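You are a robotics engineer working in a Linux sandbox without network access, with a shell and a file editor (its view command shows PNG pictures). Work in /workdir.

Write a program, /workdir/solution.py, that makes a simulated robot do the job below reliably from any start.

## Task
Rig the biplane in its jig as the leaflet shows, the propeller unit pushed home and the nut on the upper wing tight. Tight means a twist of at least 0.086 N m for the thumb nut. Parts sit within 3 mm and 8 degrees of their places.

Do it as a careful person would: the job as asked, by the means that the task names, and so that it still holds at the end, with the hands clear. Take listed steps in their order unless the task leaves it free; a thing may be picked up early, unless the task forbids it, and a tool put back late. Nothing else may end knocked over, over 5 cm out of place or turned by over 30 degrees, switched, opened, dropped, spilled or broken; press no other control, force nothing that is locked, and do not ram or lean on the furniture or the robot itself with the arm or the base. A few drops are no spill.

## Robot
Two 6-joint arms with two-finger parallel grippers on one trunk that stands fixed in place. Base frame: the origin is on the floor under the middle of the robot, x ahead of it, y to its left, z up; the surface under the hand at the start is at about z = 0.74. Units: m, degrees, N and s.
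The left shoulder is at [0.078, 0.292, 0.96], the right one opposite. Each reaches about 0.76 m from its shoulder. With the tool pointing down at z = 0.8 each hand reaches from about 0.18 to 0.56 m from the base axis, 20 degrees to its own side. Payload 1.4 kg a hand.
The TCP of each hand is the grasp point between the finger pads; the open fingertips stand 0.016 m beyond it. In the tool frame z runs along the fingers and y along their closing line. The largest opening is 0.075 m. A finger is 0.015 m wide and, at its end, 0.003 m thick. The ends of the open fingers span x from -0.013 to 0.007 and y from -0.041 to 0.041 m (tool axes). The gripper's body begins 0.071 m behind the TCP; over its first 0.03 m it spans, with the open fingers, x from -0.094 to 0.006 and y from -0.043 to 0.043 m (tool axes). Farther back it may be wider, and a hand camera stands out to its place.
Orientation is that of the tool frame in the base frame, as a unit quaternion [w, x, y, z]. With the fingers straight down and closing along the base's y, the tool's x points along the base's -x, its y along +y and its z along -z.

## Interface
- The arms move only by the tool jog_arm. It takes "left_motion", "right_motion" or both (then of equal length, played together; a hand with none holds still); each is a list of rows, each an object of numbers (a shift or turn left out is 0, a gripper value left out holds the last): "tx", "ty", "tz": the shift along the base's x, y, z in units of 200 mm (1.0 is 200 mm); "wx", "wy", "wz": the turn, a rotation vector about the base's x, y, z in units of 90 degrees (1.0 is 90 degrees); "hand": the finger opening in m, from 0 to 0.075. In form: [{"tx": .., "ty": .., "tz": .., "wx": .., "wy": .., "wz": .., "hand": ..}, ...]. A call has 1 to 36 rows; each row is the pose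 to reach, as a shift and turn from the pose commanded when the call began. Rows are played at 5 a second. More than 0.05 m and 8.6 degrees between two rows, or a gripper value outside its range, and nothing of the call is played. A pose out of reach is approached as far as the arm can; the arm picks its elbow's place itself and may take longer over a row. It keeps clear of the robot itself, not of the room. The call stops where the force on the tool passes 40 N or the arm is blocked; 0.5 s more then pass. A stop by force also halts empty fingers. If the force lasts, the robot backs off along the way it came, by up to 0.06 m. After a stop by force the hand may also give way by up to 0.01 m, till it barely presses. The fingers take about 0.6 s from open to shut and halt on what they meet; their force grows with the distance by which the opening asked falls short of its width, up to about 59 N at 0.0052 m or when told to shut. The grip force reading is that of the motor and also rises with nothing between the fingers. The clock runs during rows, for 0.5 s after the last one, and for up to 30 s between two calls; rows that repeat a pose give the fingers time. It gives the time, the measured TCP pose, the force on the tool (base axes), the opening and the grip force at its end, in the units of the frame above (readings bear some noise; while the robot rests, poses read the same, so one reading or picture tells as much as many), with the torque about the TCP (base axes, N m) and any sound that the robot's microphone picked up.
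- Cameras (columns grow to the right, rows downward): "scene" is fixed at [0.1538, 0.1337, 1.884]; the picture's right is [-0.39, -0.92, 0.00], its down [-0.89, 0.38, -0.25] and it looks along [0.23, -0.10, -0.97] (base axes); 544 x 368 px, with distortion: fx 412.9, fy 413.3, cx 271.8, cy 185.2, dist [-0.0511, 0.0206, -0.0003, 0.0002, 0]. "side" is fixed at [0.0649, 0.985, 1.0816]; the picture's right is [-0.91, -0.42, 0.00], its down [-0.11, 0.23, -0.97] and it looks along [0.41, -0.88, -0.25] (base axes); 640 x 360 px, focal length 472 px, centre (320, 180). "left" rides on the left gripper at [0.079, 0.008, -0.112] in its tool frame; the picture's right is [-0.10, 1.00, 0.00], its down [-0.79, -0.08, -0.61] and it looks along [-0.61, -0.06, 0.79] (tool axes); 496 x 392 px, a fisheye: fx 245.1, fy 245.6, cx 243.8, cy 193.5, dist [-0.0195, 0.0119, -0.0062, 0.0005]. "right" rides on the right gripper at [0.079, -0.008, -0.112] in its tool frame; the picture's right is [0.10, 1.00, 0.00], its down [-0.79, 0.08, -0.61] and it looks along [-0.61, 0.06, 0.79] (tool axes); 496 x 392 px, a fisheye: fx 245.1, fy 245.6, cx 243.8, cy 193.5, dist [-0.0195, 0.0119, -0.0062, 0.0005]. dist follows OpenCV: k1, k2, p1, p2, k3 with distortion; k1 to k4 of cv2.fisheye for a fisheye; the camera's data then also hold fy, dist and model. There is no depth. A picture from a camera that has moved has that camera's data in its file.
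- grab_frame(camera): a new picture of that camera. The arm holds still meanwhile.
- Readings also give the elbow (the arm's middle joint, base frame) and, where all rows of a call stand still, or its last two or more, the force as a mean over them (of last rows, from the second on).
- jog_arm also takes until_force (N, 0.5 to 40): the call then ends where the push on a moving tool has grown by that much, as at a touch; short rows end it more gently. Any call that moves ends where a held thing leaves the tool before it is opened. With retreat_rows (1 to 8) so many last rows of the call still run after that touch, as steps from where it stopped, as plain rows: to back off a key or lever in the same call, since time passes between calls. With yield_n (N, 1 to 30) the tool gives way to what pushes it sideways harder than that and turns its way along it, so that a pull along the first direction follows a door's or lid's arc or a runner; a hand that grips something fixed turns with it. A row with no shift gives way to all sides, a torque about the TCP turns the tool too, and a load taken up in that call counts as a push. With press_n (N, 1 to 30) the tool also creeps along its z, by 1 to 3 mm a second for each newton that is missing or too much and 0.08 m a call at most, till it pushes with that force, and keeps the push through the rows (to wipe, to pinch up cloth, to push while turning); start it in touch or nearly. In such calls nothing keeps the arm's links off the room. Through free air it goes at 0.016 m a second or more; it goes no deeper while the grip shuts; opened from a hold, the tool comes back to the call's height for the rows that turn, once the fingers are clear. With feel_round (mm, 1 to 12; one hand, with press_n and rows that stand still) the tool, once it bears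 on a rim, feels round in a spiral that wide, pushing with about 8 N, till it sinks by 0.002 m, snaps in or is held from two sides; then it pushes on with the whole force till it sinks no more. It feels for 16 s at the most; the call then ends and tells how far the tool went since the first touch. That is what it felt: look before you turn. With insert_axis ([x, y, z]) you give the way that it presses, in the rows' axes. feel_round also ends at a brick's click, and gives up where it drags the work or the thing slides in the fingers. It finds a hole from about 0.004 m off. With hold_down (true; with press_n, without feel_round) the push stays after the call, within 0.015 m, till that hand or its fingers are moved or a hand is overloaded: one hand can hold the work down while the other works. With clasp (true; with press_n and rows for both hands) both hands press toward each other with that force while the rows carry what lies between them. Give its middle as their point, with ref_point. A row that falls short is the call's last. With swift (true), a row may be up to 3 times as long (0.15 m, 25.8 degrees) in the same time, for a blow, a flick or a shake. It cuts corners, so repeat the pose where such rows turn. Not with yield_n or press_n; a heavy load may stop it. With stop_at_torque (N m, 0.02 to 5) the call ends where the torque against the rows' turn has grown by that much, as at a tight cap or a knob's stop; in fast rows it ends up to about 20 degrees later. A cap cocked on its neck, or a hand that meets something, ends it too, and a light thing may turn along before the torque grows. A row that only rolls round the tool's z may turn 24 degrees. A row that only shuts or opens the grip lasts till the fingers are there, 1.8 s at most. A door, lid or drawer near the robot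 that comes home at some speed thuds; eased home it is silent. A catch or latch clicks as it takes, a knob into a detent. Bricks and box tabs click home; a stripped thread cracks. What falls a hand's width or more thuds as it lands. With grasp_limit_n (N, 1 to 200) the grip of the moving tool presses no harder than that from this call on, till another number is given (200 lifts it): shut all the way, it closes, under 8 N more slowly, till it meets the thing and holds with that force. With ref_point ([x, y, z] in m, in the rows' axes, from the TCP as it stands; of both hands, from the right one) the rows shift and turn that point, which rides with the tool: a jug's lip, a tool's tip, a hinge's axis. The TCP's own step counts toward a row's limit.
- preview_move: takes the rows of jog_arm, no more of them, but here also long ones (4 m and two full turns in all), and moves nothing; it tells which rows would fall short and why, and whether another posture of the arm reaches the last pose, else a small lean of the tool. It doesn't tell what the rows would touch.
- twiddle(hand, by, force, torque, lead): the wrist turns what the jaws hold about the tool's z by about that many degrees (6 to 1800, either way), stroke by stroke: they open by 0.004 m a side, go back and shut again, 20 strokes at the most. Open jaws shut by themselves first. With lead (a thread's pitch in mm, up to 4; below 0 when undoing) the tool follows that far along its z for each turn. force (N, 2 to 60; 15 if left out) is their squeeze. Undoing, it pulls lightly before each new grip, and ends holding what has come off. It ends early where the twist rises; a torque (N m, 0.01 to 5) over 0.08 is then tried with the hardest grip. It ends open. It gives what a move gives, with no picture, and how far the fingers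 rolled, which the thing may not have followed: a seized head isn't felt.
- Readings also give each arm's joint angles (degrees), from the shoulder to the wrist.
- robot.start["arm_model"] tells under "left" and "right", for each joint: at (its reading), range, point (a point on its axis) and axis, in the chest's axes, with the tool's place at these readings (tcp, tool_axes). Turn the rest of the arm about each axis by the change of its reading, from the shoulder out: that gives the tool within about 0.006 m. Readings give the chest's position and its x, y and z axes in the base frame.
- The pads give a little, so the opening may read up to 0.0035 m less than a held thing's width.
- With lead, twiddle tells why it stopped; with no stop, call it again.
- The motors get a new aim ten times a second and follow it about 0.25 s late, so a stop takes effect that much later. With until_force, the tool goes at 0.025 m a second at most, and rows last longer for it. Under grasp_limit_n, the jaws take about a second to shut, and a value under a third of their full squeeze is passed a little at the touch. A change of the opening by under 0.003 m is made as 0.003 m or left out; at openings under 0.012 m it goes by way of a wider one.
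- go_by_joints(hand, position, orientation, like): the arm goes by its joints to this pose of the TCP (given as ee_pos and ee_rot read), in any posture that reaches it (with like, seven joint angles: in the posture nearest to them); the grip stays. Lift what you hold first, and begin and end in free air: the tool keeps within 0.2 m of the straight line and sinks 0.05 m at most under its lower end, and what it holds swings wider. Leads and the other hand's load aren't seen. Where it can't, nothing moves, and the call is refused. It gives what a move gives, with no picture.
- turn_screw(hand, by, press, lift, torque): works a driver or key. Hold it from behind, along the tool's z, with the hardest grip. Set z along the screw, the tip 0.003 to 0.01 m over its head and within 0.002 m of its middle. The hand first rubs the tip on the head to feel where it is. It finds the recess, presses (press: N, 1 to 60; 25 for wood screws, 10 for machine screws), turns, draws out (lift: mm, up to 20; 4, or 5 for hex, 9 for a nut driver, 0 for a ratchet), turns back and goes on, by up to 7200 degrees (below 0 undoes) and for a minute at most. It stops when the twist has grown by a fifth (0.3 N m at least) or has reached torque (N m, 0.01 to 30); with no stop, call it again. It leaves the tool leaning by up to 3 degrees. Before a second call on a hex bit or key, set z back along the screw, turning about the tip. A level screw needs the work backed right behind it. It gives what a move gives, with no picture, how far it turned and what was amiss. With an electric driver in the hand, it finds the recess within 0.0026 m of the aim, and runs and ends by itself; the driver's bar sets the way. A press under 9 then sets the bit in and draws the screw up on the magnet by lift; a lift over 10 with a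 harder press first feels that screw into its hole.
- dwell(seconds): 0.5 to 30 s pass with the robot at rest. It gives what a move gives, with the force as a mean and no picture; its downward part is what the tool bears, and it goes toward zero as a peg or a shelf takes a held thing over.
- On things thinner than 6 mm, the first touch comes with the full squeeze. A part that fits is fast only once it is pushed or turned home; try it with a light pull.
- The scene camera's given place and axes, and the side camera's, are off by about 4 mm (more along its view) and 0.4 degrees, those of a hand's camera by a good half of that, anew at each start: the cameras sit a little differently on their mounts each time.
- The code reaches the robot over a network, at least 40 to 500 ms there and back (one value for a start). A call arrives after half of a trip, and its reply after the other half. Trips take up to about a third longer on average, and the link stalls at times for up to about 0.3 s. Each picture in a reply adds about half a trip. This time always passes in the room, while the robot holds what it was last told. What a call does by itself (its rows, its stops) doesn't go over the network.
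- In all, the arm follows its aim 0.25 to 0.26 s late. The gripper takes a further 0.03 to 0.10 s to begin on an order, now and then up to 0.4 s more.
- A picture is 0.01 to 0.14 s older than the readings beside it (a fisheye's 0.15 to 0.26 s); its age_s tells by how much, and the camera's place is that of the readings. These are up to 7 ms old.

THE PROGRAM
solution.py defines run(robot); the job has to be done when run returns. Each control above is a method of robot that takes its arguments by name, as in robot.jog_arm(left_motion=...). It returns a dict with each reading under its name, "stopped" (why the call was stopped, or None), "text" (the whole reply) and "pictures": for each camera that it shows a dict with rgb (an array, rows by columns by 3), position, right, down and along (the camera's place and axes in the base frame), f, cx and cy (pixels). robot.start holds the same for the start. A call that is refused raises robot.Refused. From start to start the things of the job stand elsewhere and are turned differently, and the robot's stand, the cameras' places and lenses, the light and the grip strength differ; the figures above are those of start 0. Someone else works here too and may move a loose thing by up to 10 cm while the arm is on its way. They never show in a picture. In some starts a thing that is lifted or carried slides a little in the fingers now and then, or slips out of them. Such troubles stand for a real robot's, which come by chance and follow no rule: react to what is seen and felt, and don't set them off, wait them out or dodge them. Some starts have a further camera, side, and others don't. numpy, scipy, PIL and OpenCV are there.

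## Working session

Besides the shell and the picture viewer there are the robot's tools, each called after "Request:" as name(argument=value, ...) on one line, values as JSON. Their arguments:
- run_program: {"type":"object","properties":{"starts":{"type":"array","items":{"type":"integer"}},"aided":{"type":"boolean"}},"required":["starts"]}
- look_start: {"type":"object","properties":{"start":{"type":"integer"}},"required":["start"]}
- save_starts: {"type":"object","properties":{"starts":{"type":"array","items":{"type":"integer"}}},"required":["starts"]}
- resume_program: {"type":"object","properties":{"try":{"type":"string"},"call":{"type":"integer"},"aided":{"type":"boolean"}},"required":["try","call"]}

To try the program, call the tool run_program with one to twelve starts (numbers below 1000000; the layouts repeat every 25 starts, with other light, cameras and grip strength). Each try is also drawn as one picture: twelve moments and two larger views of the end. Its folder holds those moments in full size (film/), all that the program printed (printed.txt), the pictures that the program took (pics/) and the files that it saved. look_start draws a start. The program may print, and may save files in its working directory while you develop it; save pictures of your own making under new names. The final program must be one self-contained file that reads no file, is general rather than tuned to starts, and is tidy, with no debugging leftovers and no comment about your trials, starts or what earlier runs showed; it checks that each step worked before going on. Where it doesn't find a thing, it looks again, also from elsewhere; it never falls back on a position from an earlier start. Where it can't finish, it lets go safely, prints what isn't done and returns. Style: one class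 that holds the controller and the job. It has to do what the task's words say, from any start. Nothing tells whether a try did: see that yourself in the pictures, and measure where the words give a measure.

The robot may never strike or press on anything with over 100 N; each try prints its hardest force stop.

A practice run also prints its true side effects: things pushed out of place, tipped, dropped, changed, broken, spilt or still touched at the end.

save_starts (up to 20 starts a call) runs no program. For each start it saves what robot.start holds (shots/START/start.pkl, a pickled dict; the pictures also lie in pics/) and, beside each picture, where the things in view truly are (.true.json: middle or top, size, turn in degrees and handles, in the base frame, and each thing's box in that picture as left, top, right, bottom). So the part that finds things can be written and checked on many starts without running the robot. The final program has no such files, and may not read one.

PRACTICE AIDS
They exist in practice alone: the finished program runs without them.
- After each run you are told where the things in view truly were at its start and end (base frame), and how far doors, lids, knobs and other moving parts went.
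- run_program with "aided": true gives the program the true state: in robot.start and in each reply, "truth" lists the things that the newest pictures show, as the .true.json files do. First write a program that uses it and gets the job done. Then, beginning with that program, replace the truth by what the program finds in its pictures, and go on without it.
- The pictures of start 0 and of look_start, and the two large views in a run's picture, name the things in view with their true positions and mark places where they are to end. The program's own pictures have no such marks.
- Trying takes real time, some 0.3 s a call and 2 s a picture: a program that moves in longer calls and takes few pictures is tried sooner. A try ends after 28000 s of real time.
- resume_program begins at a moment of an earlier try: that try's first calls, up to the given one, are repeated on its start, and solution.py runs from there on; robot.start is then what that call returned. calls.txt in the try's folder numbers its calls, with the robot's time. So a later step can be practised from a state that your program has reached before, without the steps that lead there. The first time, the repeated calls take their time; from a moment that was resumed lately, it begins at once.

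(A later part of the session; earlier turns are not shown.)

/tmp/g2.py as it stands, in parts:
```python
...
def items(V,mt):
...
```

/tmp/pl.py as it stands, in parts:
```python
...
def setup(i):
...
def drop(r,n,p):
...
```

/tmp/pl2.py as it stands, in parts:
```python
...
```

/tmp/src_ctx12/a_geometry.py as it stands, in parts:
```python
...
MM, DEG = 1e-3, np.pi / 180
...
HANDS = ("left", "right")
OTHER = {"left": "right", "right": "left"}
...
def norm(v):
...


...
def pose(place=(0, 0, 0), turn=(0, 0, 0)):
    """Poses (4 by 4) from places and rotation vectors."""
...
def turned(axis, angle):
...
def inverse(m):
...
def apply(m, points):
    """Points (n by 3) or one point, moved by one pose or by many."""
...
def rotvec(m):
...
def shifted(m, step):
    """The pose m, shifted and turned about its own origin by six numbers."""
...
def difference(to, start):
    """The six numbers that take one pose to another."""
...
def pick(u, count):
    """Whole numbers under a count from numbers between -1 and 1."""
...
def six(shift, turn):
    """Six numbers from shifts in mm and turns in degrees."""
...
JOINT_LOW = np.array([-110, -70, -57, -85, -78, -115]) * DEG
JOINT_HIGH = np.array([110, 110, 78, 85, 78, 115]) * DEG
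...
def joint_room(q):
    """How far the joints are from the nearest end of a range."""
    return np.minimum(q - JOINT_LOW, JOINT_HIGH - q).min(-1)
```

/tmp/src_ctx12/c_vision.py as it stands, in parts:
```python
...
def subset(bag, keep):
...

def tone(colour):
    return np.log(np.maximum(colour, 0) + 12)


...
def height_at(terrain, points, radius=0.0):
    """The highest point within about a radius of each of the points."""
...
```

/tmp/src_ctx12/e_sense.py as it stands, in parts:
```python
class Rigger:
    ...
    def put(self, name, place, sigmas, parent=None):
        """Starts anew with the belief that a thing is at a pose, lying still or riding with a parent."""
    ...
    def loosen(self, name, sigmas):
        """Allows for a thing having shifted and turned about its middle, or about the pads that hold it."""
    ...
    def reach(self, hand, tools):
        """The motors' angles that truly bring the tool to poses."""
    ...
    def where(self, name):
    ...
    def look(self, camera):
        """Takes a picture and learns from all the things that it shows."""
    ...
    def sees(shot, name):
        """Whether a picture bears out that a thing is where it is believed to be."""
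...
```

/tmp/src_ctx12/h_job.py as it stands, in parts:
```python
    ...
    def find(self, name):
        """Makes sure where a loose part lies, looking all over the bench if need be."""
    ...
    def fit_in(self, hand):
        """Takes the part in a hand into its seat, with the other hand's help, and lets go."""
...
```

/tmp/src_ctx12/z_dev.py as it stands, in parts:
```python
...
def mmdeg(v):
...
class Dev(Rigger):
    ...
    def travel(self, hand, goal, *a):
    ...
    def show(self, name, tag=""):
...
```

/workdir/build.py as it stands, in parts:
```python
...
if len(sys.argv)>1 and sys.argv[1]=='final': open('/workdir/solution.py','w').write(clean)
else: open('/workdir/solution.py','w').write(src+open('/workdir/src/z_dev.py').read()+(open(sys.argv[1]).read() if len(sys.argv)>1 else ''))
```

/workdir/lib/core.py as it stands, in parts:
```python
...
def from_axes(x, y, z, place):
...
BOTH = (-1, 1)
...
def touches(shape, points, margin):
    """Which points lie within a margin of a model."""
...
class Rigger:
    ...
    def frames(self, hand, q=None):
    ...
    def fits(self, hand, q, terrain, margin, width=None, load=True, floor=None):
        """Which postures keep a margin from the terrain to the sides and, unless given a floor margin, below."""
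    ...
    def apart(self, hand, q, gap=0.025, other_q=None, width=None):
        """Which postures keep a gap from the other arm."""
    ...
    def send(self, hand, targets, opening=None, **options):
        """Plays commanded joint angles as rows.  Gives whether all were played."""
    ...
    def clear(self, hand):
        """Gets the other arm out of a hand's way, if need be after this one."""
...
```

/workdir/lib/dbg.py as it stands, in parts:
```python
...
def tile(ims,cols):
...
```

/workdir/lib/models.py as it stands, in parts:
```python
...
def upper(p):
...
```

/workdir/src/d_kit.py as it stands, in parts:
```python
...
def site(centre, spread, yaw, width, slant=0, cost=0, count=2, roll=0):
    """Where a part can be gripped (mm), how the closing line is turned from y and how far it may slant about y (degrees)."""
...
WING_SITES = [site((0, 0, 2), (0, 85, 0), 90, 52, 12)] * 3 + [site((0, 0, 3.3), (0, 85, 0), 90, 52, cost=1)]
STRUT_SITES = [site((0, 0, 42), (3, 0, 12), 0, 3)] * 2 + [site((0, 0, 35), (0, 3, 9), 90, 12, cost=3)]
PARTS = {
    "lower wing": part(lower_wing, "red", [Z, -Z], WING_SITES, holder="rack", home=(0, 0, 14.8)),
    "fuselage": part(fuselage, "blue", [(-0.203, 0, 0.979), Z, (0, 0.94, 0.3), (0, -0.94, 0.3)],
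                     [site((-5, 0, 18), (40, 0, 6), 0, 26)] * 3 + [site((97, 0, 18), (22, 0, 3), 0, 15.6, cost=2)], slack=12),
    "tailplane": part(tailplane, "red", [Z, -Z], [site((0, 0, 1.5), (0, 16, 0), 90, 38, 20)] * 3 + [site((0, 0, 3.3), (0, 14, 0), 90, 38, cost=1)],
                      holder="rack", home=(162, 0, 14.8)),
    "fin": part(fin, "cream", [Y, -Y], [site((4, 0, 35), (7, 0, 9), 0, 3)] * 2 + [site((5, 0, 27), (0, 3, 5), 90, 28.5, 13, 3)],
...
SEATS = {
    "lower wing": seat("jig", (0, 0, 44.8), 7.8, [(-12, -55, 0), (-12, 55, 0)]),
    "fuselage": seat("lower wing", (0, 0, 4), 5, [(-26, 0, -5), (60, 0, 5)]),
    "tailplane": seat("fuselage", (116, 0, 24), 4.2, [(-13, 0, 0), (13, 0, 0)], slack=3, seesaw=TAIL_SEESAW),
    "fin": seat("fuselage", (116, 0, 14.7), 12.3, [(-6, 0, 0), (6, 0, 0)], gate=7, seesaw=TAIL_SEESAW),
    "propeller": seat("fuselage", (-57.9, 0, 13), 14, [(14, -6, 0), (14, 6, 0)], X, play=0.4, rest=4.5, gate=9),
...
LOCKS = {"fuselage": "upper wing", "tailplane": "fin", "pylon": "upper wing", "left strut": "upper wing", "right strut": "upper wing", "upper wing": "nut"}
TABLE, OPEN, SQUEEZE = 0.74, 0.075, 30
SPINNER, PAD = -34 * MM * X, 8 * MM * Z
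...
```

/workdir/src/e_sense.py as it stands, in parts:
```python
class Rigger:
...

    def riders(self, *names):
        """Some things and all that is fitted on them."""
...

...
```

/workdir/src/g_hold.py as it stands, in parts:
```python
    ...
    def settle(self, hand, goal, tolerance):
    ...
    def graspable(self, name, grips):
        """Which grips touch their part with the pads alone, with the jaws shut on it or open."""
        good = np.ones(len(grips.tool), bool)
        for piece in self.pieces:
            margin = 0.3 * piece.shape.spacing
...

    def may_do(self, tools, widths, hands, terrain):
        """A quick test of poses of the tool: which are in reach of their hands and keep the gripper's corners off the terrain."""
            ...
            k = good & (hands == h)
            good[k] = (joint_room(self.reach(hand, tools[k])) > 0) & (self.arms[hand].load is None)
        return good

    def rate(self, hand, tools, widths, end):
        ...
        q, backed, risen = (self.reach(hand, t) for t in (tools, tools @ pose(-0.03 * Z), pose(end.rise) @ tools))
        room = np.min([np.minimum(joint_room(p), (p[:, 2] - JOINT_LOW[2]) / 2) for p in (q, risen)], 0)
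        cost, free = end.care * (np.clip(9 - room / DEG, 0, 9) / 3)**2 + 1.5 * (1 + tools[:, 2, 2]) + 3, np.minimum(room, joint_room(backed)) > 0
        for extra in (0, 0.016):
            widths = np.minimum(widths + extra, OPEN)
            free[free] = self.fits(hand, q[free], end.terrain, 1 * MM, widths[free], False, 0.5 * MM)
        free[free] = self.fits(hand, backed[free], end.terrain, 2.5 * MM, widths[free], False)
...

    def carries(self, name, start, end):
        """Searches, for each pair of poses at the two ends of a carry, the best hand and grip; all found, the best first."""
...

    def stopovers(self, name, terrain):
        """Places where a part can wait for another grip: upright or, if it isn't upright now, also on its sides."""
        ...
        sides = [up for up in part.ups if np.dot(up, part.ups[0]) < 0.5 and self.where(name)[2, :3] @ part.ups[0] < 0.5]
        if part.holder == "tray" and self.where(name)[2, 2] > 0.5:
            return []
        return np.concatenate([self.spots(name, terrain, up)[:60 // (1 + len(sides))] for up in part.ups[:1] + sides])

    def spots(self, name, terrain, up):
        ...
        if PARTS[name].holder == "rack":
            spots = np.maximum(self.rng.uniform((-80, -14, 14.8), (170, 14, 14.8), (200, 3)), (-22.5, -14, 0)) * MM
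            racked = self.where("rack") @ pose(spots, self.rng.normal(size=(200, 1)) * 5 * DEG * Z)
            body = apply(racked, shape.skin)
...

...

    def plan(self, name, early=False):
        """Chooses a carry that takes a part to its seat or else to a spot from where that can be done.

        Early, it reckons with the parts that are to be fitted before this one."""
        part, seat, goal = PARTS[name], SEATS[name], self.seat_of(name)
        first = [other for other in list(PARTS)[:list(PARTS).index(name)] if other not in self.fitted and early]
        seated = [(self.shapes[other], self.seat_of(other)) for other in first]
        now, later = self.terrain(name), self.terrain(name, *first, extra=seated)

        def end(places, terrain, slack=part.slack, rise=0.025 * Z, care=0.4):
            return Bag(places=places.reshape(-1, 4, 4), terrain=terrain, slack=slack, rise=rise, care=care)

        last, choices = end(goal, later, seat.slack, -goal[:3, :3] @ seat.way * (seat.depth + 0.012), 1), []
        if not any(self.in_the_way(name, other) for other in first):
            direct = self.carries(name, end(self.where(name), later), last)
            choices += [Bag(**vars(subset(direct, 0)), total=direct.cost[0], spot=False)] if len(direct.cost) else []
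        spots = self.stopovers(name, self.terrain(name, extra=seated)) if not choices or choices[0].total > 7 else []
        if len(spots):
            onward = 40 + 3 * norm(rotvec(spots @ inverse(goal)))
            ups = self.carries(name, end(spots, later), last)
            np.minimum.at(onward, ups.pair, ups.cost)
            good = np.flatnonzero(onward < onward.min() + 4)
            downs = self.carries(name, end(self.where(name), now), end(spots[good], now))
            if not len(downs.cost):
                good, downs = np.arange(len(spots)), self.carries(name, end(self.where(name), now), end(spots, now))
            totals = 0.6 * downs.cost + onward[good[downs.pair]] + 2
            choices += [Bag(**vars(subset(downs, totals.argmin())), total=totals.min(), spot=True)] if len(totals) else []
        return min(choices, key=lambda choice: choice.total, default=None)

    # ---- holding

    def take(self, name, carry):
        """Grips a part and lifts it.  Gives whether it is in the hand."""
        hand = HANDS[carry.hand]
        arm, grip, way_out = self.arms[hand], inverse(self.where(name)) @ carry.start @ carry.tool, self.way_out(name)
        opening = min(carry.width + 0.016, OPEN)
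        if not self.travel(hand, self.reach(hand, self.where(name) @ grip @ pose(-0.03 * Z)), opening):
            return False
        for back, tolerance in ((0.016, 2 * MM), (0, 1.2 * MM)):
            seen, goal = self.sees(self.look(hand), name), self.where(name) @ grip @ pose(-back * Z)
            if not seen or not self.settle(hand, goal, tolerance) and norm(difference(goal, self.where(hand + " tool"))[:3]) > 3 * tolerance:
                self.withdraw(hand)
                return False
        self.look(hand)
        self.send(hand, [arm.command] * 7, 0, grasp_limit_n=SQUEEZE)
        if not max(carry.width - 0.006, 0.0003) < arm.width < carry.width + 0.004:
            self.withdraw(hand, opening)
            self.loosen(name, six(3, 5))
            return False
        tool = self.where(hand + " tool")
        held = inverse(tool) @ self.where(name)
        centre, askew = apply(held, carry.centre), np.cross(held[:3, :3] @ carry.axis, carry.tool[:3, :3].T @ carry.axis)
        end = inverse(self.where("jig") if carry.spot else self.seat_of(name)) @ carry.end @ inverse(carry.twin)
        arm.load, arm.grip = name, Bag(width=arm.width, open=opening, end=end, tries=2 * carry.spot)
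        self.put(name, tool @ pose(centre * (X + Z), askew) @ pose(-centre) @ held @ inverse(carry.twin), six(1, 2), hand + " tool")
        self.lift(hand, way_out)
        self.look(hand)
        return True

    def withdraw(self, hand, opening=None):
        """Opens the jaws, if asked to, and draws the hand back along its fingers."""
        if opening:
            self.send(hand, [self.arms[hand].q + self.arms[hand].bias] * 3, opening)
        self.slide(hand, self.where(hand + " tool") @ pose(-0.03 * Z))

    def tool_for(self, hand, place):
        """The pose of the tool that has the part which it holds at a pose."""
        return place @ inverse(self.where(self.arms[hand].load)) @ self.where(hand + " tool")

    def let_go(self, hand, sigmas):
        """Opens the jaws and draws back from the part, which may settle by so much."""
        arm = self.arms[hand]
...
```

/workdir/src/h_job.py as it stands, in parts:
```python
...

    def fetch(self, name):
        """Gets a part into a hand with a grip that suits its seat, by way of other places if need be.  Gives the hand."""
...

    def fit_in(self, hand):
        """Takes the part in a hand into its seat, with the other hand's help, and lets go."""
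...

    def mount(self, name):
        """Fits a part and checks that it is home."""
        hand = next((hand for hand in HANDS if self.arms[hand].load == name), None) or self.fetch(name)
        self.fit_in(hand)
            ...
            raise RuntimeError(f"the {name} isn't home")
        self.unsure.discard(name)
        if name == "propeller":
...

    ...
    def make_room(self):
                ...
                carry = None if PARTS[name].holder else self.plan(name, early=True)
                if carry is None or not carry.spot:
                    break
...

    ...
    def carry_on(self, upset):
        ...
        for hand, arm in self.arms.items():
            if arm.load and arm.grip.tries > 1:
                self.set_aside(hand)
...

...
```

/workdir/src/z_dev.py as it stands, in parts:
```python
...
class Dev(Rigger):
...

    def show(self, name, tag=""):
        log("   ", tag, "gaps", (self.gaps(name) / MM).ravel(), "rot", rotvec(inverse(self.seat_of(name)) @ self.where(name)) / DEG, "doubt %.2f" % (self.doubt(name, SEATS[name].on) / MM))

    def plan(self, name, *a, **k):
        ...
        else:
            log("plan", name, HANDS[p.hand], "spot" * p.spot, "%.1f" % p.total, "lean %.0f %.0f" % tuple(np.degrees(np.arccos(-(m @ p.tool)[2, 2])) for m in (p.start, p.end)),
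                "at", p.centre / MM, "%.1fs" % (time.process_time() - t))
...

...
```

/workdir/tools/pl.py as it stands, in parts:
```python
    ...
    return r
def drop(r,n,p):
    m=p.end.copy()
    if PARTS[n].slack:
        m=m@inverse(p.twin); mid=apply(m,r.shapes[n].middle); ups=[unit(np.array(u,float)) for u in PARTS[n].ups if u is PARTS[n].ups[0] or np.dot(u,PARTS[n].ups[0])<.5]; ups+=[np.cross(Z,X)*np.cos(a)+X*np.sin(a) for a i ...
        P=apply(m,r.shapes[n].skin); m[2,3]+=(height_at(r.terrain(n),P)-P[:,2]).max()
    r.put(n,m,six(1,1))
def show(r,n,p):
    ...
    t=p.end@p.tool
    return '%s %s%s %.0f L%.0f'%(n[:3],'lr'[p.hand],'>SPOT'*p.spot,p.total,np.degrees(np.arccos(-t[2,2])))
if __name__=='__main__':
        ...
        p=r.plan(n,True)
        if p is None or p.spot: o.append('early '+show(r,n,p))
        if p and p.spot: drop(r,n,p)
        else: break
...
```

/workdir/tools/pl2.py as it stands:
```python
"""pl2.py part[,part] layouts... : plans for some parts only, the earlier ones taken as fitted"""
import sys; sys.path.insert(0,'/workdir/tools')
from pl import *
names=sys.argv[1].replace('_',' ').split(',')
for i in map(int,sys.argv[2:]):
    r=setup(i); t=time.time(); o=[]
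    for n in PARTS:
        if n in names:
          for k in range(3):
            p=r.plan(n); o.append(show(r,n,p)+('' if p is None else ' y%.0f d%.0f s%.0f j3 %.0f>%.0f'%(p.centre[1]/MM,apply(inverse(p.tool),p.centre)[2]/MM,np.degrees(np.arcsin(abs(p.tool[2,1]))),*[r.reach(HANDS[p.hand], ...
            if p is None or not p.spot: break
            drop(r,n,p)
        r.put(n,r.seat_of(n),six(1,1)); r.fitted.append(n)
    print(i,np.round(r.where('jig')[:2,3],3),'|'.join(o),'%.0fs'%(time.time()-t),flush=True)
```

```bash
cd /workdir; export OMP_NUM_THREADS=1 OPENBLAS_NUM_THREADS=1; python3 - <<'E'
import sys; sys.path.insert(0,'tools')
from ed import *
G='g_hold.py'
sub('d_kit.py','''[site((0, 0, 1.5), (0, 16, 0), 90, 38, 20)] * 3 + [site((0, 0, 3.3), (0, 14, 0), 90, 38, cost=1)],
''','''[site((0, 0, 1.5), (0, 12, 0), 90, 38, 10), site((0, 0, 3.3), (0, 12, 0), 90, 38, cost=1)] * 2
                      + [site((3, i * 38, 1.5), (6, 8, 0), 0, 3, roll=k * 90) for i in BOTH for k in BOTH],
''')
sub(G,'''        """Which grips touch their part with the pads alone, with the jaws shut on it or open."""
        good = np.ones(len(grips.tool), bool)
''','''        """Which grips touch their part with the pads alone, with the jaws shut on it or open, and don't reach far over a sheet."""
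        drawn = apply(grips.tool @ pose(-0.027 * Z), self.pieces[0].shape.skin * (X + Z))
        good = (grips.width > 5 * MM) | ~touches(self.shapes[name], drawn, 0).any(1)
''')
sub(G,'def may_do(self, tools, widths, hands, terrain):','def may_do(self, tools, widths, hands, terrain):')
sub(G,'''            good[k] = (joint_room(self.reach(hand, tools[k])) > 0) & (self.arms[hand].load is None)
''','''            good[k] = joint_room(self.reach(hand, tools[k])) > 0
''')
sub(G,'''        room = np.min([np.minimum(joint_room(p), (p[:, 2] - JOINT_LOW[2]) / 2) for p in (q, risen)], 0)
        cost, free = end.care * (np.clip(9 - room / DEG, 0, 9) / 3)**2 + 1.5 * (1 + tools[:, 2, 2]) + 3, np.minimum(room, joint_room(backed)) > 0
''','''        room = np.minimum(leeway(q), leeway(risen))
        cost = end.care * (np.clip(9 - room / DEG, 0, 9) / 3)**2 + 1.5 * (1 + tools[:, 2, 2]) + 3 + 9 * (end.side * self.arms[hand].base[1, 3] < 0)
        free = np.minimum(room, joint_room(backed)) > 0
''')
sub('a_geometry.py','''    return np.minimum(q - JOINT_LOW, JOINT_HIGH - q).min(-1)
''','''    return np.minimum(q - JOINT_LOW, JOINT_HIGH - q).min(-1)


def leeway(q):
    """The same, but counting less for a stretched elbow, which has to go far for a little more reach."""
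    return np.minimum(joint_room(q), (q[..., 2] - JOINT_LOW[2]) / 2)
''')
cut(G,'    def carries(self','    def stopovers(',
'''    def carries(self, name, **ends):
        """Searches hands and grips that suit the start of a carry, its end or both, at any of their poses.  Gives all found, the best first."""
        shape, (axis, count, flips) = self.shapes[name], PARTS[name].symmetry
        pairs, idle = max([len(side.places) for side in ends.values()] + [1]), np.array([load in (None, name) for load in self.held()])
        u, found = self.rng.uniform(-1, 1, (25000, 19)), None
        for spread in (0.3, 0.2, 0.15, 0.1, 0.06, 0):
            c = self.grips(name, u)
            c.u, c.hand, c.pair, c.twin = u, pick(u[:, 9], 2), pick(u[:, 10], pairs), turned(axis, 2 * np.pi * pick(u[:, 11], count) / count)
            if flips:
                flipped = turned(X, np.pi * pick(u[:, 12], 2) * (abs(self.where(name)[2, 2]) < 0.9))
                c.twin = pose(shape.middle) @ c.twin @ flipped @ pose(-shape.middle)
            c.start, c.end = np.tile(self.where(name), (len(u), 1, 1)), self.seat_of(name) @ c.twin
            c = subset(c, np.isfinite(c.cost) & idle[c.hand])
            for key, side in ends.items():
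                places = side.places[c.pair % len(side.places)] @ (c.twin if key == "end" else np.eye(4))
                tilt = c.u[:, 16:19] if key == "end" else c.u[:, 13:16]
                askew = shifted(places @ pose(c.centre), np.c_[0 * tilt, tilt**3 * side.slack * DEG]) @ pose(-c.centre)
                if key == "end":
                    askew[:, 2, 3] += apply(places, shape.corners)[..., 2].min(1) - apply(askew, shape.corners)[..., 2].min(1)
                vars(c)[key], c.cost = askew, c.cost + 3 * (tilt**6).sum(1) * (side.slack > 0)
                c = subset(c, self.may_do(askew @ c.tool, c.width, c.hand, side.terrain))
            c = subset(c, slice(1000))
            c = subset(c, self.graspable(name, c))
            for (h, hand), (key, side) in itertools.product(enumerate(HANDS), ends.items()):
                k = c.hand == h
                c.cost[k] += self.rate(hand, vars(c)[key][k] @ c.tool[k], c.width[k], side)
            found = c if found is None else joined(c, found)
            found = subset(found, np.argsort(found.cost))
            if (found.cost < 2).sum() > 15 * np.sqrt(pairs):
                break
            u = self.rng.uniform(-1, 1, (6000 if (found.cost < 100).any() else 50000, 19))
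            if len(found.cost):
                elite = found.u[np.argsort(found.cost + self.rng.uniform(0, 20 * spread, len(found.cost)))[:80]]
                mutants = np.clip(self.rng.choice(elite, 5000) + spread * self.rng.normal(size=(5000, 19)) * self.rng.random((5000, 1)) * 1.5, -1, 1)
                u[:5000] = np.where(self.rng.random(mutants.shape) < 0.05 + 0.5 * (np.arange(19) == 10), u[:5000], mutants)
        return subset(found, found.cost < 100)

    def varied(self, grips, count):
        """Some of the better grips, unlike each other."""
        cells = np.c_[grips.hand, grips.tool[:, :3, 2] / 0.2, grips.tool[:, :3, 0], grips.tool[:, :3, 3] / 0.008]
        grips = subset(grips, np.unique(np.rint(cells), axis=0, return_index=True)[1])
        return subset(grips, np.argsort(grips.cost + self.rng.uniform(0, 3, len(grips.cost)))[:count])

    def passes(self, givers, takers):
        """What speaks against passing a part from each of some grips to each of some others, mostly how near the grippers come."""
        def skins(grips):
            return np.concatenate([apply(grips.tool @ pose(np.multiply.outer(piece.jaw * (grips.width / 2 + extra), Y)), piece.shape.skin[::2])
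                                   for piece in self.pieces if piece.link == 6 for extra in (0, 0.008)[:1 + abs(piece.jaw)]], 1)

        gaps, others = 0.02 * ((givers.hand[:, None] != takers.hand) & (givers.tool[:, :3, 2] @ takers.tool[:, :3, 2].T < 0.3)), skins(takers)
        for row, points in zip(gaps, skins(givers)):
            tree = cKDTree(points)
            for some in (slice(None, None, 12), slice(None)):
                k = row > 0.009
                row[k] = np.minimum(tree.query(others[k, some], distance_upper_bound=0.02)[0], 0.02).min(1)
        return np.where(gaps > 0.009, PASS + ((0.02 - gaps) / 0.006)**2, np.inf)

    def meeting(self, carry):
        """A posture in which one hand can offer its part to the other for some grip, if there is one."""
        n, terrain, taker = 12000, self.terrain(), HANDS[carry.hand]
        giver, turns = OTHER[taker], Rotation.from_quat(self.rng.normal(size=(n, 4))).as_rotvec()
        places = self.where("jig") @ pose(self.rng.uniform((-0.11, -0.24, 0.1), (0.06, 0.24, 0.26), (n, 3)), turns)
        q = [self.reach(hand, tools @ pose(-back * Z))
             for hand, tools in ((giver, self.tool_for(giver, places)), (taker, places @ carry.tool)) for back in (0, 0.03)]
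        room = np.min([leeway(postures) for postures in q], 0)
        costs = (np.maximum(20 - room / DEG, 0) / 4)**2 + 10 * places[:, 2, 3] + 20 * height_at(terrain, places[:, :3, 3], 0.03)
        k = np.flatnonzero(room > 6 * DEG)
        k = k[np.argsort(costs[k])][:80]
        k = k[self.fits(giver, q[0][k], terrain, 0.02) & self.fits(giver, q[1][k], terrain, 0.02) & self.fits(taker, q[3][k], terrain, 0.02)]
        return next((q[0][i] for i in k[:8] if self.apart(taker, q[3][[i]], 0.012, q[0][i], min(carry.width + 0.016, OPEN))[0]), None)

    def relay(self, name, start, end):
        """Plans to pass a part from hand to hand, once or twice, till the grip suits its seat.  Gives the next step, if any."""
        lasts, middles = self.varied(self.carries(name, end=end), 160), self.varied(self.carries(name), 120)
        middles.cost += (self.passes(middles, subset(lasts, slice(40))) + lasts.cost[:40]).min(1, initial=np.inf)
        onward, giver = joined(lasts, middles), self.holder(name)
        if not giver:
            firsts = self.varied(self.carries(name, start=start), 100)
            totals = firsts.cost + (self.passes(firsts, onward) + onward.cost).min(1, initial=np.inf)
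            return [Bag(**vars(subset(firsts, i)), total=totals[i], goal="hand") for i in np.argsort(totals)[:1] if totals[i] < 100]
        held = Bag(hand=np.array([HANDS.index(giver)]), width=np.array([self.arms[giver].width]), tool=self.tool_for(giver, pose())[None])
        totals = self.passes(held, onward)[0] + onward.cost
        for i in np.argsort(totals)[:min((totals < 100).sum(), 12)]:
            carry = Bag(**vars(subset(onward, i)), total=totals[i], goal="seat" if i < len(lasts.cost) else "hand")
            carry.meeting = self.meeting(carry)
            if carry.meeting is not None:
                return [carry]
        return []

''')
sub(G,'''        if part.holder == "tray" and self.where(name)[2, 2] > 0.5:
            return []
''','')
sub(G,'''            spots = np.maximum(self.rng.uniform((-80, -14, 14.8), (170, 14, 14.8), (200, 3)), (-22.5, -14, 0)) * MM
''','''            spots = self.rng.uniform((0, -8, 14.8), (170, 8, 14.8), (200, 3)) * MM
''')
cut(G,'    def plan(self','    # ---- holding',
'''    def plan(self, name, early=False):
        """Chooses a carry that takes a part to its seat or else to a spot or a hand from where that can be done.

        Early, it reckons with the parts that are to be fitted before this one."""
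        part, seat, goal = PARTS[name], SEATS[name], self.seat_of(name)
        first = [other for other in list(PARTS)[:list(PARTS).index(name)] if other not in self.fitted and early]
        seated = [(self.shapes[other], self.seat_of(other)) for other in first]
        now, later = self.terrain(name), self.terrain(name, *first, extra=seated)

        def end(places, terrain, slack=part.slack, rise=0.025 * Z, care=0.4, side=0):
            return Bag(places=places.reshape(-1, 4, 4), terrain=terrain, slack=slack, rise=rise, care=care, side=side)

        last, choices = end(goal, later, seat.slack, -goal[:3, :3] @ seat.way * (seat.depth + 0.012), 1, seat.at[1]), []
        if not self.holder(name) and not any(self.in_the_way(name, other) for other in first):
            direct = self.carries(name, start=end(self.where(name), later), end=last)
            choices += [Bag(**vars(subset(direct, 0)), total=direct.cost[0], goal="seat")] if len(direct.cost) else []
        if choices and choices[0].total < 6:
            return choices[0]
        if part.holder:
            choices += self.relay(name, end(self.where(name), now), last)
        elif not self.holder(name) and len(spots := self.stopovers(name, self.terrain(name, extra=seated))):
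            onward = 40 + 3 * norm(rotvec(spots @ inverse(goal)))
            ups = self.carries(name, start=end(spots, later), end=last)
            np.minimum.at(onward, ups.pair, ups.cost)
            for good in (np.flatnonzero(onward < onward.min() + 4), np.arange(len(spots))):
                downs = self.carries(name, start=end(self.where(name), now), end=end(spots[good], now))
                if len(downs.cost):
                    totals = 0.6 * downs.cost + onward[good[downs.pair]] + 2
                    choices.append(Bag(**vars(subset(downs, totals.argmin())), total=totals.min(), goal="spot"))
                    break
        return min(choices, key=lambda choice: choice.total, default=None)

''')
cut(G,'    def take(self','    def withdraw(',
'''    def take(self, name, carry):
        """Grips a part and lifts it, or takes it from the other hand.  Gives whether it is in the hand."""
        hand, giver, way_out = HANDS[carry.hand], self.holder(name), self.way_out(name)
        arm, grip, opening = self.arms[hand], inverse(self.where(name)) @ carry.start @ carry.tool, min(carry.width + 0.016, OPEN)
        if not self.clear(giver or hand) or giver and not self.travel(giver, carry.meeting):
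            return False
        if giver:
            self.look(giver)
        if not self.travel(hand, self.reach(hand, self.where(name) @ grip @ pose(-0.03 * Z)), opening):
            return False
        for back, tolerance in ((0.016, 2 * MM), (0, 1.2 * MM)):
            seen, goal = self.sees(self.look(hand), name), self.where(name) @ grip @ pose(-back * Z)
            if not seen or not self.settle(hand, goal, tolerance) and norm(difference(goal, self.where(hand + " tool"))[:3]) > 3 * tolerance:
                self.withdraw(hand)
                return False
        self.look(hand)
        if giver:
            self.arms[giver].load = None
        self.send(hand, [arm.command] * 7, 0, grasp_limit_n=SQUEEZE)
        if not max(carry.width - 0.006, 0.0003) < arm.width < carry.width + 0.004:
            if giver:
                self.arms[giver].load = name
            self.withdraw(hand, opening)
            self.loosen(name, six(3, 5))
            return False
        tool = self.where(hand + " tool")
        held = inverse(tool) @ self.where(name)
        centre, askew = apply(held, carry.centre), np.cross(held[:3, :3] @ carry.axis, carry.tool[:3, :3].T @ carry.axis)
        end = inverse(self.where("jig") if carry.goal == "spot" else self.seat_of(name)) @ carry.end @ inverse(carry.twin)
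        arm.load, arm.grip = name, Bag(width=arm.width, open=opening, end=end, tries=2 * (carry.goal != "seat"))
        self.put(name, tool @ pose(centre * (X + Z), askew) @ pose(-centre) @ held @ inverse(carry.twin), six(1, 2), hand + " tool")
        if giver:
            self.withdraw(giver, self.arms[giver].grip.open)
            self.look(giver)
        else:
            self.lift(hand, way_out)
        self.look(hand)
        return True

''')
sub('e_sense.py','''    def riders(self''','''    def holder(self, name):
        return next((hand for hand, arm in self.arms.items() if arm.load == name), None)

    def riders(self''')
sub('c_vision.py','''def tone(colour):''','''def joined(one, other):
    return Bag(**{key: np.concatenate([value, vars(other)[key]]) for key, value in vars(one).items()})


def tone(colour):''')
sub('d_kit.py','TABLE, OPEN, SQUEEZE = 0.74, 0.075, 30','TABLE, OPEN, SQUEEZE, PASS = 0.74, 0.075, 30, 1.5')
H='h_job.py'
cut(H,'    def fetch(self','    def fit_in(',
'''    def move(self, name, carry):
        """Takes a part and, if it is bound for a spot, puts it there."""
        hand = HANDS[carry.hand]
        if self.take(name, carry) and carry.goal == "spot" and not self.put_down(hand):
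            self.set_aside(hand)

    def fetch(self, name):
        """Gets a part into a hand with a grip that suits its seat, by way of other places or grips if need be.  Gives the hand."""
        for _ in range(10):
            hand = self.holder(name)
            if hand and self.arms[hand].grip.tries < 2:
                return hand
            if not hand:
                self.find(name)
            carry = self.plan(name)
            if carry:
                self.move(name, carry)
            elif any(self.held()):
                self.set_aside(max(HANDS, key=lambda hand: (bool(self.arms[hand].load), self.arms[hand].load != name)))
            else:
                break
        raise RuntimeError(f"the {name} couldn't be gripped")

''')
sub(H,'hand = next((hand for hand in HANDS if self.arms[hand].load == name), None) or self.fetch(name)','hand = self.fetch(name)')
cut(H,'                if carry is None or not carry.spot:','            self.unsure.discard(name)','''                if carry is None or carry.goal != "spot":
                    break
                self.move(name, carry)
''')
sub(H,'if arm.load and arm.grip.tries > 1:','if arm.load and arm.grip.tries > 1 and not PARTS[arm.load].holder:')
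sub('z_dev.py','"spot" * p.spot','p.goal')
sub('tools/pl.py',"'>SPOT'*p.spot","''if p.goal=='seat' else '>'+p.goal.upper()")
sub('tools/pl.py',"if p is None or p.spot:","if p is None or p.goal=='spot':")
sub('tools/pl.py',"if p and p.spot:","if p and p.goal=='spot':")
sub('tools/pl.py',"if p is None or not p.spot: break","if p is None or p.goal=='seat': break")
sub('tools/pl.py',"def drop(r,n,p):\n","""def drop(r,n,p):
    if p.goal=='hand':
        h=HANDS[p.hand]; g=r.holder(n)
        if g: r.arms[g].q=p.meeting; r.arms[g].load=None
        a=r.arms[h]; a.q=r.reach(h,r.where(n)@p.tool); a.load=n; a.width=p.width; r.put(n,r.where(n)@inverse(p.twin),six(1,1),h+' tool'); return
""")
sub('tools/pl.py',"r.put(n,r.seat_of(n),six(1,1)); r.fitted.append(n)","fitted(r,n)")
sub('tools/pl.py',"def show(","def fitted(r,n):\n    for a in r.arms.values(): a.load=None; a.width=OPEN\n    r.put(n,r.seat_of(n),six(1,1)); r.fitted.append(n)\ndef show(")
open('tools/pl2.py','w').write('''"""pl2.py part[,part] layouts... : plans for some parts only, the earlier ones taken as fitted"""
import sys; sys.path.insert(0,'/workdir/tools')
from pl import *
names=sys.argv[1].replace('_',' ').split(',')
for i in map(int,sys.argv[2:]):
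    r=setup(i); t=time.time(); o=[]
    for n in PARTS:
        if n in names:
          for k in range(4):
            p=r.plan(n); o.append(show(r,n,p)+('' if p is None else ' %s w%.0f'%(np.round(p.centre/MM).astype(int),p.width/MM)+(' j3 %.0f'%(r.reach(HANDS[p.hand],pose(.016*Z)@p.end@p.tool)[2]/DEG+57))*(p.goal=='seat')))
            if p is None or p.goal=='seat': break
            drop(r,n,p)
        fitted(r,n)
    print(i,np.round(r.where('jig')[:2,3],2),'|'.join(o),'%.0fs'%(time.time()-t),flush=True)
''')
E
python3 build.py >/dev/null; (python3 tools/pl2.py tailplane 0 1 2 4 6 > /tmp/a.txt 2>&1 & python3 tools/pl2.py tailplane 9 16 18 20  > /tmp/b.txt 2>&1; wait); cat /tmp/a.txt /tmp/b.txt | cut -c1-200
```

```text
0 [0.46 0.12] tai l>HAND 7 L13 [0 4 3] w38|tai r>HAND 5 L90 [ -2 -41   2] w3|tai l 4 L89 [ 4 39  2] w3 j3 59 9s
1 [0.42 0.02] tai l 7 L34 [ 0 12  3] w38 j3 17 6s
2 [ 0.46 -0.08] tai l>HAND 6 L3 [ 0 -6  2] w38|tai r>HAND 6 L90 [  0 -44   2] w3|tai l 4 L89 [ 2 41  2] w3 j3 53 9s
4 [ 0.42 -0.08] tai l>HAND 6 L3 [0 0 3] w38|tai r>HAND 6 L90 [  3 -45   2] w3|tai l 4 L90 [ 0 44  2] w3 j3 59 11s
6 [0.46 0.02] tai l>HAND 6 L8 [ 0 -7  2] w38|tai r>HAND 5 L90 [ -1 -37   2] w3|tai l 3 L90 [ 4 40  2] w3 j3 45 9s
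9 [ 0.46 -0.03] tai l>HAND 6 L8 [0 7 2] w38|tai r>HAND 5 L90 [  5 -38   2] w3|tai l 3 L90 [ 0 37  2] w3 j3 42 9s
16 [ 0.52 -0.03] tai l>HAND 10 L7 [0 0 2] w38|tai r>HAND 5 L90 [  2 -39   2] w3|tai l 4 L89 [ 4 39  2] w3 j3 41 10s
18 [0.42 0.12] tai l 6 L1 [0 4 3] w38 j3 16 3s
20 [ 0.46 -0.08] tai l>HAND 12 L5 [ 0 -8  2] w38|tai NONE 8s
```

```bash
cd /workdir; export OMP_NUM_THREADS=1 OPENBLAS_NUM_THREADS=1; (python3 tools/pl2.py fin,left_strut,right_strut 0 1 2 4 6 > /tmp/a.txt 2>&1 & python3 tools/pl2.py fin,left_strut,right_strut 9 16 18 20  > /tmp/b.txt 2>&1; wait); cat /tmp/a.txt /tmp/b.txt | cut -c1-260; cat > /tmp/r1.py <<'E'
import sys; sys.path.insert(0,'/workdir/tools')
from pl import *
r=setup(20)
for n in('lower wing','fuselage'): fitted(r,n)
n='tailplane'
oc=r.carries
def c(name,**e):
    t=time.time(); f=oc(name,**e); print('carries',list(e),len(f.cost),f.cost[:3],'%.1fs'%(time.time()-t)); return f
r.carries=c
op=r.passes
def p(a,b):
    t=time.time(); f=op(a,b); print('passes',f.shape,np.isfinite(f).sum(),np.bincount(a.hand),np.bincount(b.hand),'%.1fs'%(time.time()-t)); return f
r.passes=p
om=r.meeting
def m(cy):
    t=time.time(); f=om(cy); print('meeting',cy.total,cy.goal,f if f is None else f/DEG,'%.1fs'%(time.time()-t)); return f
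r.meeting=m
for k in range(3):
    pl=r.plan(n); print(show(r,n,pl))
    if not pl: break
    drop(r,n,pl)
E
python3 /tmp/r1.py
```

```text
0 [0.46 0.12] fin r 8 L60 [-3  0 40] w3 j3 14|lef r 13 L69 [-1  0 54] w3 j3 12|rig r 0 L18 [-1  0 48] w3 j3 18 8s
1 [0.42 0.02] fin r 1 L33 [ 2  0 40] w3 j3 20|lef r 9 L30 [ 1  0 45] w3 j3 20|rig r 0 L3 [ 0  0 48] w3 j3 34 6s
2 [ 0.46 -0.08] fin r 1 L31 [ 1  0 36] w3 j3 25|lef r 9 L18 [ 0  0 45] w3 j3 23|rig r 0 L17 [ 0  0 43] w3 j3 61 5s
4 [ 0.42 -0.08] fin r 0 L25 [ 3  0 38] w3 j3 33|lef r 9 L5 [ 0  0 44] w3 j3 21|rig r 0 L4 [-1  0 44] w3 j3 59 5s
6 [0.46 0.02] fin r 1 L45 [ 5  0 37] w3 j3 23|lef r 10 L39 [-1  0 44] w3 j3 19|rig r 0 L19 [ 0  0 48] w3 j3 48 5s
9 [ 0.46 -0.03] fin r 1 L38 [ 4  0 36] w3 j3 24|lef r 9 L26 [ 0  0 45] w3 j3 20|rig r 0 L24 [-1  0 45] w3 j3 64 5s
16 [ 0.52 -0.03] fin r 1 L46 [ 2  0 36] w3 j3 20|lef r 10 L36 [ 0  0 43] w3 j3 19|rig r 0 L21 [ 1  0 46] w3 j3 43 6s
18 [0.42 0.12] fin r 2 L53 [ 1  0 41] w3 j3 17|lef r 11 L66 [-1  0 45] w3 j3 18|rig r 0 L19 [ 0  0 44] w3 j3 40 6s
20 [ 0.46 -0.08] fin r 0 L31 [ 4  0 34] w3 j3 21|lef r 9 L16 [ 0  0 44] w3 j3 19|rig r 0 L12 [ 1  0 49] w3 j3 52 5s
carries ['start', 'end'] 0 [] 1.8s
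carries ['end'] 870 [7.73 8.22 8.28] 1.7s
carries [] 599 [0.01 0.04 0.04] 0.1s
passes (120, 17) 209 [61 59] [ 1 16] 0.1s
carries ['start'] 352 [0.68 0.75 0.9 ] 0.3s
passes (100, 137) 821 [100] [62 75] 0.6s
tai l>HAND 12 L5
carries ['end'] 0 [] 2.8s
carries [] 576 [0.03 0.04 0.05] 0.1s
passes (120, 0) 0 [65 55] [] 0.0s
passes (1, 120) 4 [1] [65 55] 0.0s
tai NONE
```

```bash
cd /workdir; export OMP_NUM_THREADS=1 OPENBLAS_NUM_THREADS=1; sed -e "s/^n='tailplane'/n='left strut'/; s/for n in('lower wing','fuselage')/for n in list(PARTS)[:6]/; s/setup(20)/setup(6)/" /tmp/r1.py > /tmp/r2.py; python3 /tmp/r2.py; cat > /tmp/r3.py <<'E'
import sys; sys.path.insert(0,'/workdir/tools')
from pl import *
for L in (20,2):
  r=setup(L)
  for n in('lower wing','fuselage'): fitted(r,n)
  n='tailplane'; print(mmdeg(difference(r.where('leaflet'),r.where('jig'))))
  c=r.grips(n,r.rng.uniform(-1,1,(40000,19))); c=subset(c,np.isfinite(c.cost)&(c.width<.005)); c=subset(c,r.graspable(n,c)); t=r.terrain(n); T=r.seat_of(n)@c.tool
  hd=np.degrees(np.arctan2(T[:,1,2],T[:,0,2])); print(len(hd))
  for h,hand in enumerate(HANDS):
    q=r.reach(hand,T); a=joint_room(q)>0; b=r.may_do(T,c.width,np.full(len(T),h),t); f=r.fits(hand,q,t,1*MM,c.width+.016,False,.5*MM)
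    for up in(1,-1):
      k=T[:,2,1]*up>0
      print(hand,up,[(x,int((k&a&(abs(hd-x)<10)).sum()),int((k&b&(abs(hd-x)<10)).sum()),int((k&f&(abs(hd-x)<10)).sum())) for x in range(-110,111,20) if (k&a&(abs(hd-x)<10)).any()])
E
python3 /tmp/r3.py
```

```text
carries ['start', 'end'] 4251 [9.72 9.72 9.72] 3.2s
carries ['end'] 241 [0.2  0.22 0.34] 0.4s
carries [] 380 [0.01 0.03 0.04] 0.1s
passes (120, 40) 0 [58 62] [40] 0.1s
carries ['start'] 193 [0.21 0.3  0.31] 0.3s
passes (48, 250) 0 [ 0 48] [137 113] 0.2s
lef r 10 L39
carries ['start', 'end'] 226 [0.28 0.33 0.39] 0.5s
lef l 0 L13
carries ['start', 'end'] 232 [0.2  0.25 0.3 ] 0.5s
lef l 0 L9
[218.91 101.26  -0.26   0.04   0.58   2.07]
5360
left 1 [(-90, 58, 0, 0), (-70, 76, 0, 0), (-50, 152, 0, 0), (-30, 165, 0, 0), (-10, 190, 0, 0), (10, 89, 0, 0), (30, 1, 0, 0)]
left -1 [(-90, 24, 0, 0), (-70, 83, 0, 0), (-50, 127, 90, 26), (-30, 165, 56, 0), (-10, 197, 0, 0), (10, 198, 0, 0), (30, 35, 0, 0)]
right 1 [(-30, 129, 0, 0), (-10, 49, 0, 0), (50, 126, 123, 0), (70, 85, 70, 0)]
right -1 [(-30, 116, 13, 0), (-10, 160, 0, 0), (10, 59, 0, 0), (70, 34, 0, 0)]
[235.51  85.34  -0.34  -0.02   0.76   2.19]
5354
left 1 [(-90, 68, 0, 0), (-70, 65, 0, 0), (-50, 146, 0, 0), (-30, 152, 0, 0), (-10, 219, 0, 0), (10, 87, 0, 0), (30, 2, 0, 0)]
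left -1 [(-90, 21, 0, 0), (-70, 65, 13, 0), (-50, 135, 135, 51), (-30, 171, 41, 0), (-10, 228, 0, 0), (10, 202, 0, 0), (30, 51, 0, 0)]
right 1 [(-30, 114, 0, 0), (-10, 52, 0, 0), (50, 115, 109, 0), (70, 53, 22, 0)]
right -1 [(-30, 133, 10, 0), (-10, 181, 0, 0), (10, 47, 0, 0), (70, 30, 0, 0)]
```

```bash
cd /workdir; export OMP_NUM_THREADS=1 OPENBLAS_NUM_THREADS=1; cat > /tmp/r4.py <<'E'
import sys; sys.path.insert(0,'/workdir/tools')
from pl import *
ims=[]
for L in (20,):
  r=setup(L)
  for n in('lower wing','fuselage'): fitted(r,n)
  n='tailplane'; t=r.terrain(n); J=r.where('jig')[:3,3]
  for hand,hd,up in(('left',-50,-1),('left',-50,1),('right',55,1)):
    z=np.array([np.cos(hd*DEG),np.sin(hd*DEG),0]); y=up*Z; T=r.seat_of(n)@from_axes(np.cross(y,z),y,z,np.array([0,40*np.sign(-hd),1.5])*MM-.008*z)
    g=np.stack(np.meshgrid(np.arange(.25,-.15,-.001),np.arange(.3,-.3,-.001),[0],indexing='ij'),-1)[:,:,0]+J
    im=cv2.cvtColor(np.clip((height_at(t,g)-.74)/.12*255,0,255).astype(np.uint8),cv2.COLOR_GRAY2BGR)
    for piece,place in r.skins(hand,r.frames(hand,r.reach(hand,T)),np.array(.019),False):
        P=apply(place,piece.shape.skin); c=P[:,2]-height_at(t,P,.003+.45*piece.shape.spacing)
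        for p,cc in zip(P-J,c): cv2.circle(im,(int((.3-p[1])*1000),int((.25-p[0])*1000)),2 if cc<.002 else 1,(0,0,255) if cc<.002 else (0,200,0),-1)
    ims.append(im)
cv2.imwrite('v/a.png',tile(ims,2))
E
python3 /tmp/r4.py
```

```text
(no output)
```

View /workdir/v/a.png

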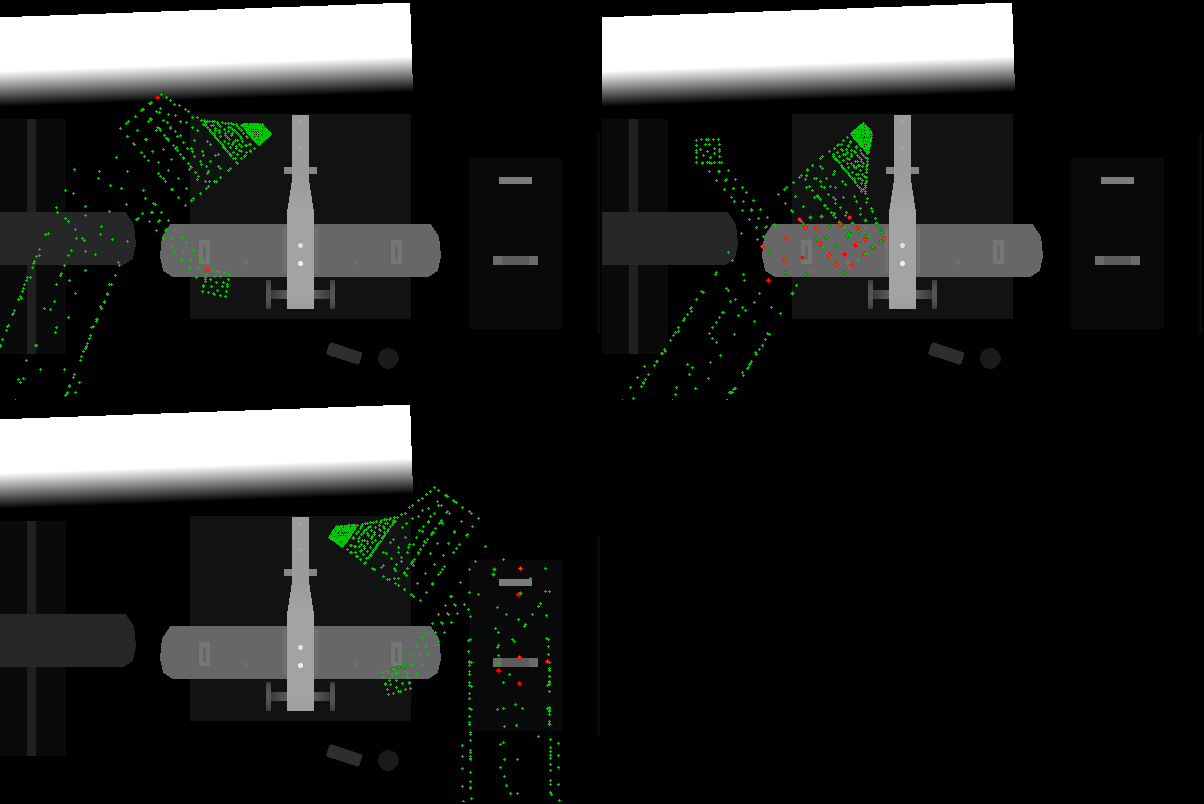

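```bash
cd /workdir; export OMP_NUM_THREADS=1 OPENBLAS_NUM_THREADS=1; python3 - <<'E'
import sys; sys.path.insert(0,'tools')
from ed import *
G='g_hold.py'
sub('d_kit.py','[site((0, 0, 1.5), (0, 12, 0), 90, 38, 10), site((0, 0, 3.3), (0, 12, 0), 90, 38, cost=1)]','[site((0, 0, 1.5), (0, 16, 0), 90, 38, 10), site((0, 0, 3.3), (0, 14, 0), 90, 38, cost=1)]')
sub('d_kit.py','[site((0, 0, 42), (3, 0, 12), 0, 3)] * 2 + [site((0, 0, 35), (0, 3, 9), 90, 12, cost=3)]','[site((0, 0, 47), (3, 0, 8), 0, 3), site((0, 0, 30), (3, 0, 11), 0, 3, cost=0.5)] * 2 + [site((0, 0, 33), (0, 3, 6), 90, 12, cost=3)]')
sub(G,'''        for extra in (0, 0.016):
            widths = np.minimum(widths + extra, OPEN)
''','''        free[free] = self.fits(hand, q[free], end.terrain, -6 * MM, widths[free], False)
        cost += 10 * ~free
        for extra in (0, 0.016):
            widths = np.minimum(widths + extra, OPEN)
''')
sub(G,'c = subset(c, slice(1000))','c = subset(c, slice(3000 if found is None and len(ends) < 2 else 1000))')
E
python3 build.py >/dev/null; python3 /tmp/r2.py; python3 /tmp/r1.py
```

```text
carries ['start', 'end'] 4148 [9.68 9.68 9.69] 3.7s
carries ['end'] 879 [0.06 0.06 0.09] 0.7s
carries [] 1372 [0.01 0.02 0.03] 0.2s
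passes (120, 40) 1 [68 52] [40] 0.1s
carries ['start'] 451 [0.17 0.18 0.18] 0.5s
passes (65, 280) 32 [ 0 65] [197  83] 0.3s
lef r 10 L38
carries ['start', 'end'] 299 [0.16 0.18 0.19] 0.6s
lef l 0 L4
carries ['start', 'end'] 275 [0.09 0.14 0.17] 0.5s
lef l 0 L6
carries ['start', 'end'] 6 [18.95 18.96 19.03] 2.1s
carries ['end'] 2281 [4.86 4.95 5.19] 1.8s
carries [] 1775 [0.02 0.02 0.04] 0.2s
passes (120, 40) 426 [60 60] [13 27] 0.2s
carries ['start'] 338 [0.11 0.39 0.45] 0.3s
passes (100, 162) 1412 [100] [73 89] 1.0s
tai l>HAND 10 L6
carries ['end'] 2254 [4.91 4.94 4.96] 1.8s
carries [] 1756 [0.   0.02 0.03] 0.3s
passes (120, 40) 380 [53 67] [ 8 32] 0.2s
passes (1, 160) 8 [1] [61 99] 0.0s
meeting 8.531098665276733 hand [ -1.64  28.26  28.8   12.08 -54.47 -56.28] 0.2s
tai r>HAND 9 L90
carries ['end'] 1927 [4.85 4.9  4.9 ] 1.7s
carries [] 1754 [0.01 0.02 0.03] 0.3s
passes (120, 40) 428 [63 57] [ 9 31] 0.2s
passes (1, 165) 37 [0 1] [72 93] 0.0s
meeting 7.896013201037995 hand None 0.2s
meeting 7.9822657846136975 hand [ 35.57   9.83  53.71 -34.23  17.32 -30.52] 0.2s
tai l>HAND 8 L90
```

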